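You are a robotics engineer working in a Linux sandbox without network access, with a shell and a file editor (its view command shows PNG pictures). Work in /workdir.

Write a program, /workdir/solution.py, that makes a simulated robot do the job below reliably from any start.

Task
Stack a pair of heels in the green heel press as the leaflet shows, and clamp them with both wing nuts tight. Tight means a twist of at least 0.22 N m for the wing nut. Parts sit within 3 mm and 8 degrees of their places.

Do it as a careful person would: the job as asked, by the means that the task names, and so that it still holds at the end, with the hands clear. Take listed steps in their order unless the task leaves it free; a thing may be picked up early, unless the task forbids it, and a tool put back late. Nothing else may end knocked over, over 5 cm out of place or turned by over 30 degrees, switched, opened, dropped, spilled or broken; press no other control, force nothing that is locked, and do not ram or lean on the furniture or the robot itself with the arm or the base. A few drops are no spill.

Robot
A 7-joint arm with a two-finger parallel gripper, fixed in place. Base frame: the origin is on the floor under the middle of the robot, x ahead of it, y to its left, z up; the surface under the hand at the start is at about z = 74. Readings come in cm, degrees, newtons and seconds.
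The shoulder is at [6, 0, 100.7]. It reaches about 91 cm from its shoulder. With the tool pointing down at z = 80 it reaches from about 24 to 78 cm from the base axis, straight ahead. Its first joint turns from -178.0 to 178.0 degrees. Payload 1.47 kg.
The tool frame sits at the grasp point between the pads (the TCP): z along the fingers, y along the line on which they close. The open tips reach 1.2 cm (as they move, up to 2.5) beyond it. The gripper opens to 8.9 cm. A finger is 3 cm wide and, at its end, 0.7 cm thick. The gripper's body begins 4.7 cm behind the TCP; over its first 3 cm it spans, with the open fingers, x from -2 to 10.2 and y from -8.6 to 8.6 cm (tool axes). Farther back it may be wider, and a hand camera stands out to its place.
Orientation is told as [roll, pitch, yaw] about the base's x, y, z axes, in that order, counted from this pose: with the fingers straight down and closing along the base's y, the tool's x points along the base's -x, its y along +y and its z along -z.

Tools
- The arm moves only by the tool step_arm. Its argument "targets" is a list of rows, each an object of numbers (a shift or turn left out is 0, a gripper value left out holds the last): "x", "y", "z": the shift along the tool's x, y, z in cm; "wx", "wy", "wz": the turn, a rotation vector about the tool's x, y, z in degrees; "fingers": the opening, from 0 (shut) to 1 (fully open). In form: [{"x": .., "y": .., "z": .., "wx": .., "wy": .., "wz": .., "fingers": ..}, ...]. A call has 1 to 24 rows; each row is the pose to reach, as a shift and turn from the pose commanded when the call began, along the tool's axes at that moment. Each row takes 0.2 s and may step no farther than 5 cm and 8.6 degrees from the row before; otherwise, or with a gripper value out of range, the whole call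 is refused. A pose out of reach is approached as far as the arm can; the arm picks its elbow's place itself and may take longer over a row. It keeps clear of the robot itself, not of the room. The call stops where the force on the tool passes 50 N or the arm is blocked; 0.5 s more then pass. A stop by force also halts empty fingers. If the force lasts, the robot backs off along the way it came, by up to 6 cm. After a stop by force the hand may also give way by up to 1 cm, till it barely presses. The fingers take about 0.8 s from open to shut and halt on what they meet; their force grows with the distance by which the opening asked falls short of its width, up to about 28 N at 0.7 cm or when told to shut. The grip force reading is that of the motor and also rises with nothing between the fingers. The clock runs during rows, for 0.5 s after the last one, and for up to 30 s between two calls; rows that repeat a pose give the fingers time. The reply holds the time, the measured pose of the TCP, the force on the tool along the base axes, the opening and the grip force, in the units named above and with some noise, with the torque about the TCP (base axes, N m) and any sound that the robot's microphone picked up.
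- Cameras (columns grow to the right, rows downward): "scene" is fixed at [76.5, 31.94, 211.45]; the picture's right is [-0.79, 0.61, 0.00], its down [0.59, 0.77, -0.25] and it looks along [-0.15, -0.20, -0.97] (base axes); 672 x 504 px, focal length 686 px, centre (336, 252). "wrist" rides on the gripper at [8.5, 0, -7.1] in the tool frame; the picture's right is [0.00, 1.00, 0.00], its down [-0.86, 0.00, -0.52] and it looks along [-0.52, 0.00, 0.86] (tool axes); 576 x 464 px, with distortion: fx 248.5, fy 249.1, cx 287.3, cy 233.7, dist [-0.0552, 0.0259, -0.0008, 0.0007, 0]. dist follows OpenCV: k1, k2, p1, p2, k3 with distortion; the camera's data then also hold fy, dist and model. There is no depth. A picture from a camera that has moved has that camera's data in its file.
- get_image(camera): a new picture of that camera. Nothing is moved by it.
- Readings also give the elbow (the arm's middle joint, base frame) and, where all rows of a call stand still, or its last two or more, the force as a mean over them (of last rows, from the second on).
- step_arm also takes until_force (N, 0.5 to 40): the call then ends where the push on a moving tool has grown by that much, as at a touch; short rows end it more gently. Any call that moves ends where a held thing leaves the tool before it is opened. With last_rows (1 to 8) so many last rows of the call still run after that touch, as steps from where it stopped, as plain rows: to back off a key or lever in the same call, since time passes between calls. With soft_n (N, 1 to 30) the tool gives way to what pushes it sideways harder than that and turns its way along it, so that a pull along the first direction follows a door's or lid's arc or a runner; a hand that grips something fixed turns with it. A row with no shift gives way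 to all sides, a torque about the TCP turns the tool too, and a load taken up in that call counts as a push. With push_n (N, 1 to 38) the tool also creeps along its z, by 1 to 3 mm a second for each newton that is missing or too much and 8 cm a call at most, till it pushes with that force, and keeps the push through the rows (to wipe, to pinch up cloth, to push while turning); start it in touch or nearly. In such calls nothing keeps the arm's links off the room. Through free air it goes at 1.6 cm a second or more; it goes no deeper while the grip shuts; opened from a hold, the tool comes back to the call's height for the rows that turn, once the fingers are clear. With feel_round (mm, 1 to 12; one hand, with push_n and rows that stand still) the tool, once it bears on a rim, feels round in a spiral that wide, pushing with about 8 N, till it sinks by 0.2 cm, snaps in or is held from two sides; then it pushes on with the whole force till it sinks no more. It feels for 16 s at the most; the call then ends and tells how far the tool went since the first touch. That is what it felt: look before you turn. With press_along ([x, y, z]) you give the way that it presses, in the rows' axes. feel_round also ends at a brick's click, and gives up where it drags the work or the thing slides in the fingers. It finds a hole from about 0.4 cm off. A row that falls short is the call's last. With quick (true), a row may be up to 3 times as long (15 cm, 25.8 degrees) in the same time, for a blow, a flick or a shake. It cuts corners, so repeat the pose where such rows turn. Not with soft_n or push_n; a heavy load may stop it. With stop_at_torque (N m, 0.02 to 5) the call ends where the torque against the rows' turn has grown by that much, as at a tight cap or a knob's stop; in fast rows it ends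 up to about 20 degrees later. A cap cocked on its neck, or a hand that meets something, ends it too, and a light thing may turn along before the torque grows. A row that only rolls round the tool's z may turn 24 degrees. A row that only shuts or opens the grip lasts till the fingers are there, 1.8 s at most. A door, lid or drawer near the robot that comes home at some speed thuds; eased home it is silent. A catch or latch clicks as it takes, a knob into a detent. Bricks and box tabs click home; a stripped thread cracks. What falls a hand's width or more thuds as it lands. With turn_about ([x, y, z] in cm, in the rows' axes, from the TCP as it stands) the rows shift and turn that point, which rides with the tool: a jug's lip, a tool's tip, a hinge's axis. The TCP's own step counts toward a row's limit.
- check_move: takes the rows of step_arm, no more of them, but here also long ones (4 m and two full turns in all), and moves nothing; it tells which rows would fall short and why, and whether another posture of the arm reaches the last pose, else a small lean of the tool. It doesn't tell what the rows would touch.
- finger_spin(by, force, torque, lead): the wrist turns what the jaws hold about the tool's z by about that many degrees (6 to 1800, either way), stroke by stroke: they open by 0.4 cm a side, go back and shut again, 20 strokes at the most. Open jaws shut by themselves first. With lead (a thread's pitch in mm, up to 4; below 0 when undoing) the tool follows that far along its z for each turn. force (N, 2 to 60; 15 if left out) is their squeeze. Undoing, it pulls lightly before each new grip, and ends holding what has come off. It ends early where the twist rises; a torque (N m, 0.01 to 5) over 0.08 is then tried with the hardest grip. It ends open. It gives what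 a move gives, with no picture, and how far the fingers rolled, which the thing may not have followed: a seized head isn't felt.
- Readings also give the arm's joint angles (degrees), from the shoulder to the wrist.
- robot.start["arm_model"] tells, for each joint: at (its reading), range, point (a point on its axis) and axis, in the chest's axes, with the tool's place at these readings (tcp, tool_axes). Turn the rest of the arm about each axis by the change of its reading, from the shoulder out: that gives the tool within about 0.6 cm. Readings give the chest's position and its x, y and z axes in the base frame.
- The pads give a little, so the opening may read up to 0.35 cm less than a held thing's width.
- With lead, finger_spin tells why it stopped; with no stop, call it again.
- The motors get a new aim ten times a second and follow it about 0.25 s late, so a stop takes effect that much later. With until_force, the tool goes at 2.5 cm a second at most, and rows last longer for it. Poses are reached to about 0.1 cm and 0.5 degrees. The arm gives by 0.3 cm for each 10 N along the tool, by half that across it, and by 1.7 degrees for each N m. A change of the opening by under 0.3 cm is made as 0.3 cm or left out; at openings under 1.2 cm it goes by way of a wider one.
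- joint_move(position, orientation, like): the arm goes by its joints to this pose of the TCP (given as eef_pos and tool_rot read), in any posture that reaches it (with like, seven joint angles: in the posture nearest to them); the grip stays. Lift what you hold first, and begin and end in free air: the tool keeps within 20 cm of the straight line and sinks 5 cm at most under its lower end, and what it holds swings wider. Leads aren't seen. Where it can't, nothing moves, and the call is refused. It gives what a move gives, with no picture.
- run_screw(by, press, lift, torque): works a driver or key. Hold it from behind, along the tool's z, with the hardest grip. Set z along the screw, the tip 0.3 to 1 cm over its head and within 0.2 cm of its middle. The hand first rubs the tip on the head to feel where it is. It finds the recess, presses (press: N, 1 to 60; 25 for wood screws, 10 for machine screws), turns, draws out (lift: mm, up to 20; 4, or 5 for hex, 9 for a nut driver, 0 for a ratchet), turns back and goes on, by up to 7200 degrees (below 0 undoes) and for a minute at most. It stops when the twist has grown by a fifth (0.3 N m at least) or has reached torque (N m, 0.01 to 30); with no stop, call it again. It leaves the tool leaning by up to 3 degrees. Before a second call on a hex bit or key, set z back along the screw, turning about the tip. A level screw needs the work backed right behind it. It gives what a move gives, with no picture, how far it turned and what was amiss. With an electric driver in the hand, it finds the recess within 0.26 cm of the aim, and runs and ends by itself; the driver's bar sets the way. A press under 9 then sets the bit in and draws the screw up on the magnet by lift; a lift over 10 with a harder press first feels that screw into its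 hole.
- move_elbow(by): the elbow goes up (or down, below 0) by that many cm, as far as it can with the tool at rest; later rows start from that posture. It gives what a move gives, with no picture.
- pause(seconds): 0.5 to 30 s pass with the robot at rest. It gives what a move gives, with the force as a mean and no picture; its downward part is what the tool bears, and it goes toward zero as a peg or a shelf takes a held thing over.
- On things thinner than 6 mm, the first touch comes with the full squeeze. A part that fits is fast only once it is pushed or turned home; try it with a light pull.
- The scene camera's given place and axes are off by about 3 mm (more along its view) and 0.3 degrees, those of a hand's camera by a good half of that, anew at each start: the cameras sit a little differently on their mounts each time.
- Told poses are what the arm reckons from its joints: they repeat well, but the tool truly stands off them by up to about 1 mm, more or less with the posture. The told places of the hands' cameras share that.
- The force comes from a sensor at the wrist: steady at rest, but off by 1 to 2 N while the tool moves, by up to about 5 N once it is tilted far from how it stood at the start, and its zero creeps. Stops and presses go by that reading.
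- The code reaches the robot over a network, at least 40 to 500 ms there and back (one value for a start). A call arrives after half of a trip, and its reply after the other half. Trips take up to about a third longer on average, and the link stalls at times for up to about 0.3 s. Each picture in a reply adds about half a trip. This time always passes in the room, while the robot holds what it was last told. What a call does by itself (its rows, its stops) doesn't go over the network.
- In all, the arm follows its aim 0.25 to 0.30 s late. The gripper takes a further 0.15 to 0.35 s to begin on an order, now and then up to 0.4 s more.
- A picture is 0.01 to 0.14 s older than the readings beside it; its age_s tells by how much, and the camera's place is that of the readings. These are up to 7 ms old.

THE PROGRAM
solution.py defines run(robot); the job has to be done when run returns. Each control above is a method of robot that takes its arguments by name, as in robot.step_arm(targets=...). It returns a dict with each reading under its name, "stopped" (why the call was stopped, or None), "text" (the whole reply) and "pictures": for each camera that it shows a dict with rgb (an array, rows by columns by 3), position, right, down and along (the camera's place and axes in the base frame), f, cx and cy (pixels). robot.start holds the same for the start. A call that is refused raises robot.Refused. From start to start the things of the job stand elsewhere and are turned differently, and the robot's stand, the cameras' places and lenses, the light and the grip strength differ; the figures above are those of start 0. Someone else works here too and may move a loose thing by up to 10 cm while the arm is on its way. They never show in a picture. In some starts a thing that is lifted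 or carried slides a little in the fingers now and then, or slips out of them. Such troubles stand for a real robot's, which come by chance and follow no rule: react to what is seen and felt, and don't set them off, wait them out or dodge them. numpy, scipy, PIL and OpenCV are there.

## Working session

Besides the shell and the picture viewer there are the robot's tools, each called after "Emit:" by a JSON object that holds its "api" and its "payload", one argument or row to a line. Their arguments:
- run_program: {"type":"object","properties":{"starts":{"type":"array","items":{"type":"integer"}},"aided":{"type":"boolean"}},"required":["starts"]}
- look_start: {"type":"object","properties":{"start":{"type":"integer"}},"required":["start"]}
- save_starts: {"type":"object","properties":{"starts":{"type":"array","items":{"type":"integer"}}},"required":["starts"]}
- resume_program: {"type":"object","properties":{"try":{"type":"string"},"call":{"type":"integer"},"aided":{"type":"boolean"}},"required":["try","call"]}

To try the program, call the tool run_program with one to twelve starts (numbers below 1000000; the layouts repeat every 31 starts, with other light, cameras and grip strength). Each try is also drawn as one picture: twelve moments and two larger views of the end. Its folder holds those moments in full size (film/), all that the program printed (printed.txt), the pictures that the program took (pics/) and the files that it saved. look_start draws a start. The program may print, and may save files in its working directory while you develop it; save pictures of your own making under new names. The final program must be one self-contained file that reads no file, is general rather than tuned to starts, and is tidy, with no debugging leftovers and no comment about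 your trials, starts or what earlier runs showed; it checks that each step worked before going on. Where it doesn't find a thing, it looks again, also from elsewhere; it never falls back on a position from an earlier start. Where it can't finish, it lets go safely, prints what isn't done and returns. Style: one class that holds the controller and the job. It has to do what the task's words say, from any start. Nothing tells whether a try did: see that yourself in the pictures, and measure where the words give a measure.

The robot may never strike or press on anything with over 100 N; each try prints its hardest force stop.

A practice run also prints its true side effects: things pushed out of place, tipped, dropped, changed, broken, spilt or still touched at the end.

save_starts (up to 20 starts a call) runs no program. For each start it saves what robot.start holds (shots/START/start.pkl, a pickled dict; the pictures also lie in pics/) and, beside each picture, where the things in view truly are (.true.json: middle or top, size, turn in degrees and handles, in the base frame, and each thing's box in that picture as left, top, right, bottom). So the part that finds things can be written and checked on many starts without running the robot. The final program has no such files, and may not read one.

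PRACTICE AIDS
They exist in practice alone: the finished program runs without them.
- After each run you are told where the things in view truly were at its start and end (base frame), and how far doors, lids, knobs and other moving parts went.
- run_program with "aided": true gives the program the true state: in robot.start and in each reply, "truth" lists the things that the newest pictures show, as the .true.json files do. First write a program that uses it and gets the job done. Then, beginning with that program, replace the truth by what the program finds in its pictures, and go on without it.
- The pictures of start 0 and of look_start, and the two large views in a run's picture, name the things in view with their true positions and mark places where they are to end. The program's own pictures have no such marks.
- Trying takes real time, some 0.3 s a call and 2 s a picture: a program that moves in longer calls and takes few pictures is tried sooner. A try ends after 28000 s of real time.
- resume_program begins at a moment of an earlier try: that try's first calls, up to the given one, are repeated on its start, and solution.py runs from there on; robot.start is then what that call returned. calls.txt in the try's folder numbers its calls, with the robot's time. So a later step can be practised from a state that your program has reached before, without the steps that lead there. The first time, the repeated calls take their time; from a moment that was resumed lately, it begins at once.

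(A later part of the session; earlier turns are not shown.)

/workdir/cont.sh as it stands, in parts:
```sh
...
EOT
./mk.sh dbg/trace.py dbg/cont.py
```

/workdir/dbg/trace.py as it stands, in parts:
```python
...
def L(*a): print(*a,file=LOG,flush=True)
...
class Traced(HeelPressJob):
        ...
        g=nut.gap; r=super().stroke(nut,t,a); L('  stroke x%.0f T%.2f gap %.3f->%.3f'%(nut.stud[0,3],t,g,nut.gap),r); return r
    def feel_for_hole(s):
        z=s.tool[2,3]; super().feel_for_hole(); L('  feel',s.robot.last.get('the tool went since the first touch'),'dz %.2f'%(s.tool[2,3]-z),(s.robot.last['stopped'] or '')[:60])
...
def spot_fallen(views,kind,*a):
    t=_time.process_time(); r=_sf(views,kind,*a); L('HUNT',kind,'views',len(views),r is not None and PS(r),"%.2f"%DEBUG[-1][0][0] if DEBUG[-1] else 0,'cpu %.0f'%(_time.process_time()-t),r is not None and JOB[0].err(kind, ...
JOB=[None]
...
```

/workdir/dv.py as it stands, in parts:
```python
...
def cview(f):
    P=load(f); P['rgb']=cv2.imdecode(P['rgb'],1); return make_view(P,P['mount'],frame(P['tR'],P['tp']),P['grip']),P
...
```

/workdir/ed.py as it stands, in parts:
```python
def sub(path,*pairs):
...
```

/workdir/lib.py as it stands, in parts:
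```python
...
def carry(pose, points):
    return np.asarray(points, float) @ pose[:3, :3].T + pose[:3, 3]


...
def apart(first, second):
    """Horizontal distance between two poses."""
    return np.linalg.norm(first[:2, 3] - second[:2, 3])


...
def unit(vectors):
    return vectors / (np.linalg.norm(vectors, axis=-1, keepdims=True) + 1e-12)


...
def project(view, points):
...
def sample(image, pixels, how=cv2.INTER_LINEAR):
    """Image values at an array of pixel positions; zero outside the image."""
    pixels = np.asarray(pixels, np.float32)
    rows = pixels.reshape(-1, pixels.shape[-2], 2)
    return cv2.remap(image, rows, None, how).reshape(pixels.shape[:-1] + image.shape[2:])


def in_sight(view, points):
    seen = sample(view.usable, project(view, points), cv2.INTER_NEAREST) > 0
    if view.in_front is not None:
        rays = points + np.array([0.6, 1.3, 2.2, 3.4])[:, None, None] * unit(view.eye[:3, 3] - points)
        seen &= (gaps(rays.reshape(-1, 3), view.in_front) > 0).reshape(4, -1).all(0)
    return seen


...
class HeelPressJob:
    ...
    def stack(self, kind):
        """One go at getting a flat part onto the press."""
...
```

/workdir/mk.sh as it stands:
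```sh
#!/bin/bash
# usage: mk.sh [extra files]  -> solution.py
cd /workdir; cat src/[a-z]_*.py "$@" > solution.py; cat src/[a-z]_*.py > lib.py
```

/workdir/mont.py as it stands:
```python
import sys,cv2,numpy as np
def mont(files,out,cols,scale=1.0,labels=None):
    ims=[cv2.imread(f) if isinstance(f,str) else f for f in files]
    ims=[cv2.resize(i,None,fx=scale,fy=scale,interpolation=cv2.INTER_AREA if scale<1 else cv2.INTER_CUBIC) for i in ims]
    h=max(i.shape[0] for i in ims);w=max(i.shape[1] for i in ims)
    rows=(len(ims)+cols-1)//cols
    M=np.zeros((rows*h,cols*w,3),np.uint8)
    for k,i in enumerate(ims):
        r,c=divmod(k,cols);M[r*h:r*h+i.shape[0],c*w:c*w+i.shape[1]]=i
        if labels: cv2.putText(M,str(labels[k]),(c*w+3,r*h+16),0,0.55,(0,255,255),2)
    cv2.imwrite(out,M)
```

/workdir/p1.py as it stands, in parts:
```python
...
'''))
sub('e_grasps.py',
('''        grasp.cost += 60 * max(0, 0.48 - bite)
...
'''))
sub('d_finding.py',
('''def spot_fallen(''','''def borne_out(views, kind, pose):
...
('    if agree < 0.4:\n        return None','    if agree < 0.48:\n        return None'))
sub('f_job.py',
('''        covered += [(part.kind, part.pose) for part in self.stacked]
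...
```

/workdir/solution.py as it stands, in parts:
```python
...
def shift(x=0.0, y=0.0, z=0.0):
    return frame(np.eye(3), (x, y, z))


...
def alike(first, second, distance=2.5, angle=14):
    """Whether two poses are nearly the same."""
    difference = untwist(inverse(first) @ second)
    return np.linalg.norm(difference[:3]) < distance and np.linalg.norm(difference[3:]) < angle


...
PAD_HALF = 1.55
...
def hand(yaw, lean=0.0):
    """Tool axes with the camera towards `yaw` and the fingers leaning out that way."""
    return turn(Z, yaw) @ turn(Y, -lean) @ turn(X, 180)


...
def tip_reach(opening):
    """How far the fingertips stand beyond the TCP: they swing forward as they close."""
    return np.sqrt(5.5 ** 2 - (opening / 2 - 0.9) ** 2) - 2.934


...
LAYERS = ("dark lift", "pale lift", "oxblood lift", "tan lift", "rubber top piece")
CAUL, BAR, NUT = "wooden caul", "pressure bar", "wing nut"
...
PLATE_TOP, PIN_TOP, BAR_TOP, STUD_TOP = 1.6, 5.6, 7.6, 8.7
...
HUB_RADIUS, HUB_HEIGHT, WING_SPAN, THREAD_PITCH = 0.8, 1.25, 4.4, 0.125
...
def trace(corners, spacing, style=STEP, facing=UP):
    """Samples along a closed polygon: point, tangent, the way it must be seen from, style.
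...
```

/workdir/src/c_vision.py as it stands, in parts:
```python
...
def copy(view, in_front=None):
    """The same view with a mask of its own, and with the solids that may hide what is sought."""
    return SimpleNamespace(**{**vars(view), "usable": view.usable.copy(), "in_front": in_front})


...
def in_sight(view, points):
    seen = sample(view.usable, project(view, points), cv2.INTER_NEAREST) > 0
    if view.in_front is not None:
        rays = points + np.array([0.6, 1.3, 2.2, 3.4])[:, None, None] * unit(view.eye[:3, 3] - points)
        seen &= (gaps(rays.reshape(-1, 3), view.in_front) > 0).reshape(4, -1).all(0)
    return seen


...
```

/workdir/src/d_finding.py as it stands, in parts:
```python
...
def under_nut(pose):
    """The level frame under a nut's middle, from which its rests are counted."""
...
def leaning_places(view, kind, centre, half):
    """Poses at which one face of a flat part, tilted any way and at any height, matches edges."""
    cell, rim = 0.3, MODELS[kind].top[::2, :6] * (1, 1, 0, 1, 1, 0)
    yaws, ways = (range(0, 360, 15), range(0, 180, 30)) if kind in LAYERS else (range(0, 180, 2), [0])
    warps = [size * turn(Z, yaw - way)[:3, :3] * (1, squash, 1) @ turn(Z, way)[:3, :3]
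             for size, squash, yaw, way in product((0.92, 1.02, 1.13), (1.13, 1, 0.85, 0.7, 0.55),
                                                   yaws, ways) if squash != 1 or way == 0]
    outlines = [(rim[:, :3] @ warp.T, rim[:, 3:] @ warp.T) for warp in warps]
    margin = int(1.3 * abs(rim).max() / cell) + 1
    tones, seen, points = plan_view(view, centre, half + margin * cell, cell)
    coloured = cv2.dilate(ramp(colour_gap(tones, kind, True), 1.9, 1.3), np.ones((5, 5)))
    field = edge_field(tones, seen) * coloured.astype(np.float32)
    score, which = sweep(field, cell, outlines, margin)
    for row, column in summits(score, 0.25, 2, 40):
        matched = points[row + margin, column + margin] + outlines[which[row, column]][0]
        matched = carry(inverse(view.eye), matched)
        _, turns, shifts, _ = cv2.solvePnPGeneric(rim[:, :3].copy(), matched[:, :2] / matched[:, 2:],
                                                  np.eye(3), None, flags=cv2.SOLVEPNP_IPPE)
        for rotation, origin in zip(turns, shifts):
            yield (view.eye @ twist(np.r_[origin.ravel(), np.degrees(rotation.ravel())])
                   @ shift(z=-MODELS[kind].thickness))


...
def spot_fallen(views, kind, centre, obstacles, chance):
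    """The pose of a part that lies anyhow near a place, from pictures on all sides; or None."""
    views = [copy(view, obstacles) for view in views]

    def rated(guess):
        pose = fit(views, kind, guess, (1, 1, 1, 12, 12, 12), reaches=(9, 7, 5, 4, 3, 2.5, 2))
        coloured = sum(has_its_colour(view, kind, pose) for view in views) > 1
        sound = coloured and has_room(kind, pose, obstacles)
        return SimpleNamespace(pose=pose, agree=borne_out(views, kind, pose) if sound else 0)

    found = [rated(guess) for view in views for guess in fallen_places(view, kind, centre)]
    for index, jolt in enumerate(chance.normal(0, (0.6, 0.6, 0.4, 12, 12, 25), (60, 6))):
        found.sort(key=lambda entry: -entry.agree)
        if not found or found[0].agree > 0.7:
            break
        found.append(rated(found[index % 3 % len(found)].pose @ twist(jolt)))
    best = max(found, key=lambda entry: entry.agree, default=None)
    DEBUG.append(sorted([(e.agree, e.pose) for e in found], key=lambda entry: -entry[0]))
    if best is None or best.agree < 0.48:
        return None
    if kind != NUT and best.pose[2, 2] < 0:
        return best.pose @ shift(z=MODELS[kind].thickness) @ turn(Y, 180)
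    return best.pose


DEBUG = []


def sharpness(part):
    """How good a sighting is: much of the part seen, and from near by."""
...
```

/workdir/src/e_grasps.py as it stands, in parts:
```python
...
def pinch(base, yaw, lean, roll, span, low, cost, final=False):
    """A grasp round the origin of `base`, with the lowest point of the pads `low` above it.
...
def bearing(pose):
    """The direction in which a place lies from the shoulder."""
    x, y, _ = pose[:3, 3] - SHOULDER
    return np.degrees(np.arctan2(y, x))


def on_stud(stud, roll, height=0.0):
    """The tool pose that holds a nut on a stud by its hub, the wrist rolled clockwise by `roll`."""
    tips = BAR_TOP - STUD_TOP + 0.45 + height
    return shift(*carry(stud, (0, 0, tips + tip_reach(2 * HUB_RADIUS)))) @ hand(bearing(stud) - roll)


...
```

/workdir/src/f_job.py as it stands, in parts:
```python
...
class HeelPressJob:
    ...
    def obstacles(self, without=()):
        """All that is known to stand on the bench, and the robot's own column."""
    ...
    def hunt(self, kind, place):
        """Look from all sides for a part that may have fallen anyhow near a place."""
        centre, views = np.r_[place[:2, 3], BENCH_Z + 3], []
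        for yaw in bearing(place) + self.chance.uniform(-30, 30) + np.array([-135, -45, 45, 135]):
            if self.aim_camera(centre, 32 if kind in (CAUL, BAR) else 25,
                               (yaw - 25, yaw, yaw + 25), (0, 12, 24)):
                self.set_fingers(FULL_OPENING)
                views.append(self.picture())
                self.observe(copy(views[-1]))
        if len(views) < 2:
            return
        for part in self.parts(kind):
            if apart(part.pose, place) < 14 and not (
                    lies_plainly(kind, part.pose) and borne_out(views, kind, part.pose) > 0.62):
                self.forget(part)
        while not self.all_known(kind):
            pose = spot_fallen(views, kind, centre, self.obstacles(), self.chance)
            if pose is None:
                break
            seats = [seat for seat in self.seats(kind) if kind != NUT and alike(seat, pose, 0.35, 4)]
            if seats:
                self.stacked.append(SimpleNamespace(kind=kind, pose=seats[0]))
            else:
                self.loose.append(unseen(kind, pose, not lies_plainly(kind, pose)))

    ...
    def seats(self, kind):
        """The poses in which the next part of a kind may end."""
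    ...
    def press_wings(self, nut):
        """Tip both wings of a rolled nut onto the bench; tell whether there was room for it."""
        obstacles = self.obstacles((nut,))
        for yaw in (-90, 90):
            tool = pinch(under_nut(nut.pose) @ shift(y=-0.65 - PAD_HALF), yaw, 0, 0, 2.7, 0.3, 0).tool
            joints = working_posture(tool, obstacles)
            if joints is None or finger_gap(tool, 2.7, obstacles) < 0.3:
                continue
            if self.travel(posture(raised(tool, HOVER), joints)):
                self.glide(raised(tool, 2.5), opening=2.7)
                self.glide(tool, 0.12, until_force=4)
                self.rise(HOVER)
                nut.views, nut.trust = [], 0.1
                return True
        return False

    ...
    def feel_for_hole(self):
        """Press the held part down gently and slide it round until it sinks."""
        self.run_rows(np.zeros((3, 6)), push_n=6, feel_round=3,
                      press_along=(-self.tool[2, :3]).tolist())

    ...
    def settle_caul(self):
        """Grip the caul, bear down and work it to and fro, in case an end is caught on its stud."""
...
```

View /workdir/v/a.png

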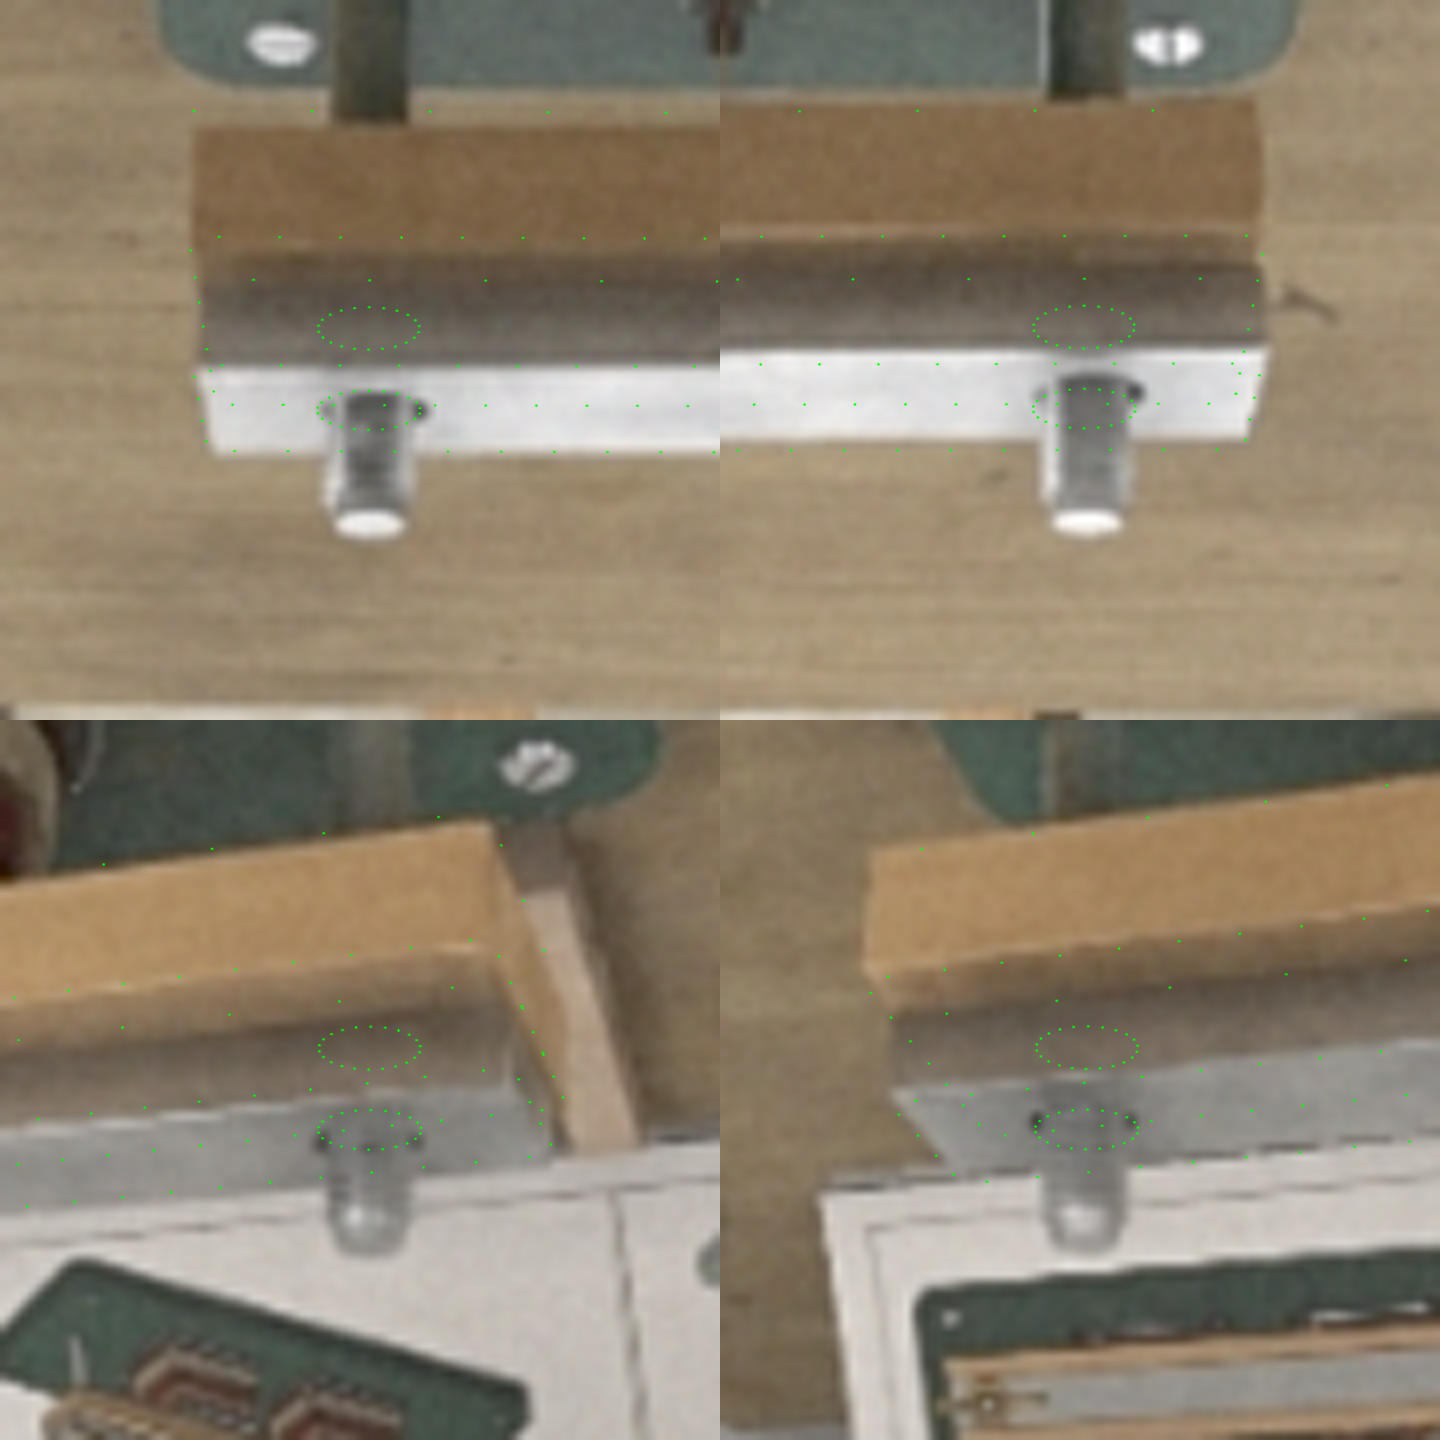

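```bash
cd /workdir && cat > t30.py <<'EOF'
from dv import *
best=[]
u,w=np.meshgrid(np.linspace(-21,21,1260),np.linspace(30,0,900))
for f in sorted(glob.glob('runs/03[56]_*/c00[0-3]*.pkl'))+glob.glob('runs/04[16]*/c*.pkl'):
    v,P=cview(f)
    for card in P['leaflets']:
        if apart(card,P['press'])>30: continue
        pts=carry(card,np.stack([u,w*.5,.7+w*.866],-1)[::30,::30])
        d=(pts-v.eye[:3,3])@v.eye[:3,2]; ok=in_sight(v,pts)&(d>5)
        face=abs(unit(pts.mean((0,1))-v.eye[:3,3])@card[:3,:3]@(0,-.866,.5))
        best.append((ok.mean()**2*face/np.linalg.norm(pts.mean((0,1))-v.eye[:3,3]),f,card))
best.sort(key=lambda b:-b[0]); print([(b[0],b[1]) for b in best[:3]])
v,P=cview(best[0][1]); card=best[0][2]
pts=carry(card,np.stack([u,w*.5,.7+w*.866],-1))
im=sample(v.rgb,project(v,pts),cv2.INTER_CUBIC)
cv2.imwrite('v/a.png',im[:,:,::-1].clip(0,255))
EOF
python3 t30.py; ls runs/001*/pics | head -20
```

```text
[(np.float64(0.009562480423341846), 'runs/041_start147/c0329.pkl'), (np.float64(0.007052616231961239), 'runs/041_start147/c0340.pkl'), (np.float64(0.007013117252889048), 'runs/046_start147/c0362.pkl')][ WARN:0@8.595] global loadsave.cpp:1063 imwrite_ Unsupported depth image for selected encoder is fallbacked to CV_8U.
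ls: cannot access 'runs/001*/pics': No such file or directory
```

View /workdir/v/a.png

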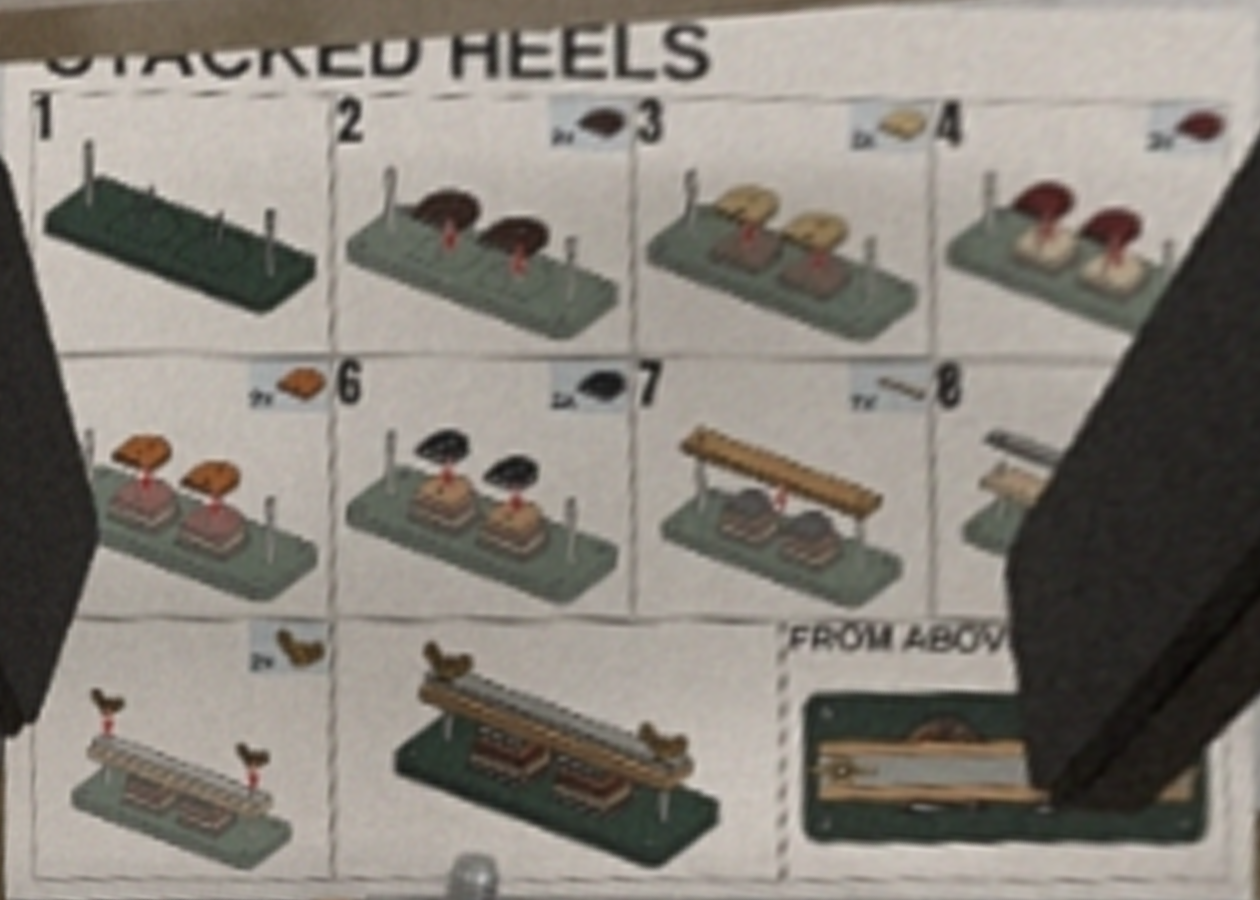

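```bash
cd /workdir && python3 - <<'EOF'
from ed import sub
sub('d_finding.py',
('''    DEBUG.append(sorted([(e.agree, e.pose) for e in found], key=lambda entry: -entry[0]))
''',''),
('''DEBUG = []


''',''),
('''    yaws, ways = (range(0, 360, 15), range(0, 180, 30)) if kind in LAYERS else (range(0, 180, 2), [0])
''','''    yaws = range(0, 360, 15) if kind in LAYERS else range(0, 180, 2)
    ways = range(0, 180, 30) if kind in LAYERS else [0]
'''),
('''        _, turns, shifts, _ = cv2.solvePnPGeneric(rim[:, :3].copy(), matched[:, :2] / matched[:, 2:],
                                                  np.eye(3), None, flags=cv2.SOLVEPNP_IPPE)
''','''        _, turns, shifts, _ = cv2.solvePnPGeneric(
            rim[:, :3].copy(), matched[:, :2] / matched[:, 2:], np.eye(3), None,
            flags=cv2.SOLVEPNP_IPPE)
'''))
sub('c_vision.py',
('''        rays = points + np.array([0.6, 1.3, 2.2, 3.4])[:, None, None] * unit(view.eye[:3, 3] - points)
''','''        rays = points + np.multiply.outer((0.6, 1.3, 2.2, 3.4), unit(view.eye[:3, 3] - points))
'''))
sub('e_grasps.py',
('''    tips = BAR_TOP - STUD_TOP + 0.45 + height
    return shift(*carry(stud, (0, 0, tips + tip_reach(2 * HUB_RADIUS)))) @ hand(bearing(stud) - roll)
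''','''    above = BAR_TOP - STUD_TOP + 0.45 + height + tip_reach(2 * HUB_RADIUS)
    return shift(*carry(stud, (0, 0, above))) @ hand(bearing(stud) - roll)
'''))
sub('f_job.py',
('''            seats = [seat for seat in self.seats(kind) if kind != NUT and alike(seat, pose, 0.35, 4)]
            if seats:
''','''            seats = [seat for seat in self.seats(kind) if alike(seat, pose, 0.35, 4)]
            if seats and kind != NUT:
'''),
('''        obstacles = self.obstacles((nut,))
        for yaw in (-90, 90):
            tool = pinch(under_nut(nut.pose) @ shift(y=-0.65 - PAD_HALF), yaw, 0, 0, 2.7, 0.3, 0).tool
''','''        obstacles, wings = self.obstacles((nut,)), under_nut(nut.pose) @ shift(y=-0.65 - PAD_HALF)
        for yaw in (-90, 90):
            tool = pinch(wings, yaw, 0, 0, 2.7, 0.3, 0).tool
'''))
sub('dbg/trace.py',('"%.2f"%DEBUG[-1][0][0] if DEBUG[-1] else 0,',''),
("    def feel_for_hole(s):","    def settle_caul(s):\n        L('SETTLE'); super().settle_caul()\n    def feel_for_hole(s):"))
EOF
awk 'length>100{print FILENAME": "FNR": "length}' src/*.py; ./mk.sh; cat > t31.py <<'EOF'
import ast,collections,re
src=open('solution.py').read(); tree=ast.parse(src)
names=collections.Counter(re.findall(r'[A-Za-z_]\w*',src))
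for n in ast.walk(tree):
    if isinstance(n,ast.FunctionDef):
        if names[n.name]<2: print('unused fn',n.name)
        loads={x.id for x in ast.walk(n) if isinstance(x,ast.Name) and isinstance(x.ctx,ast.Load)}
        for x in ast.walk(n):
            if isinstance(x,ast.Name) and isinstance(x.ctx,ast.Store) and x.id not in loads and x.id!='_': print('unused local',n.name,x.id)
            if isinstance(x,ast.arg) and x.arg not in loads and x.arg!='self': print('unused arg',n.name,x.arg)
for n in tree.body:
    if isinstance(n,ast.Assign):
        for x in ast.walk(n):
            if isinstance(x,ast.Name) and isinstance(x.ctx,ast.Store) and names[x.id]<2: print('unused const',x.id)
import builtins,solution
for n in ast.walk(tree):
    if isinstance(n,ast.Attribute) and isinstance(n.value,ast.Name) and n.value.id=='self' and names[n.attr]<2: print('attr',n.attr)
allstores={x.id for x in ast.walk(tree) if isinstance(x,ast.Name) and isinstance(x.ctx,ast.Store)}|{x.arg for x in ast.walk(tree) if isinstance(x,ast.arg)}|{x.name for x in ast.walk(tree) if isinstance(x,(ast.FunctionDef,ast.ExceptHandler))}
for x in ast.walk(tree):
    if isinstance(x,ast.Name) and x.id not in allstores and not hasattr(solution,x.id) and not hasattr(builtins,x.id): print('undefined',x.id)
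EOF
python3 t31.py
```

```text
unused fn __init__
```

```bash
cd /workdir && ./mk.sh dbg/trace.py && cat lg.sh && df -h /workdir | tail -1
```

```text
#!/bin/bash
# usage: lg.sh RUNPREFIX [pattern]
for d in runs/$1*; do echo "== $d"; grep -E "${2:-DROP|HUNT|MISHAP|Error|Stop|END}" $d/log.txt | grep -v "on purpose" | cut -c1-${W:-190} | head -${N:-30}; done
/dev/vda        252G  5.9G   76G   8% /
```

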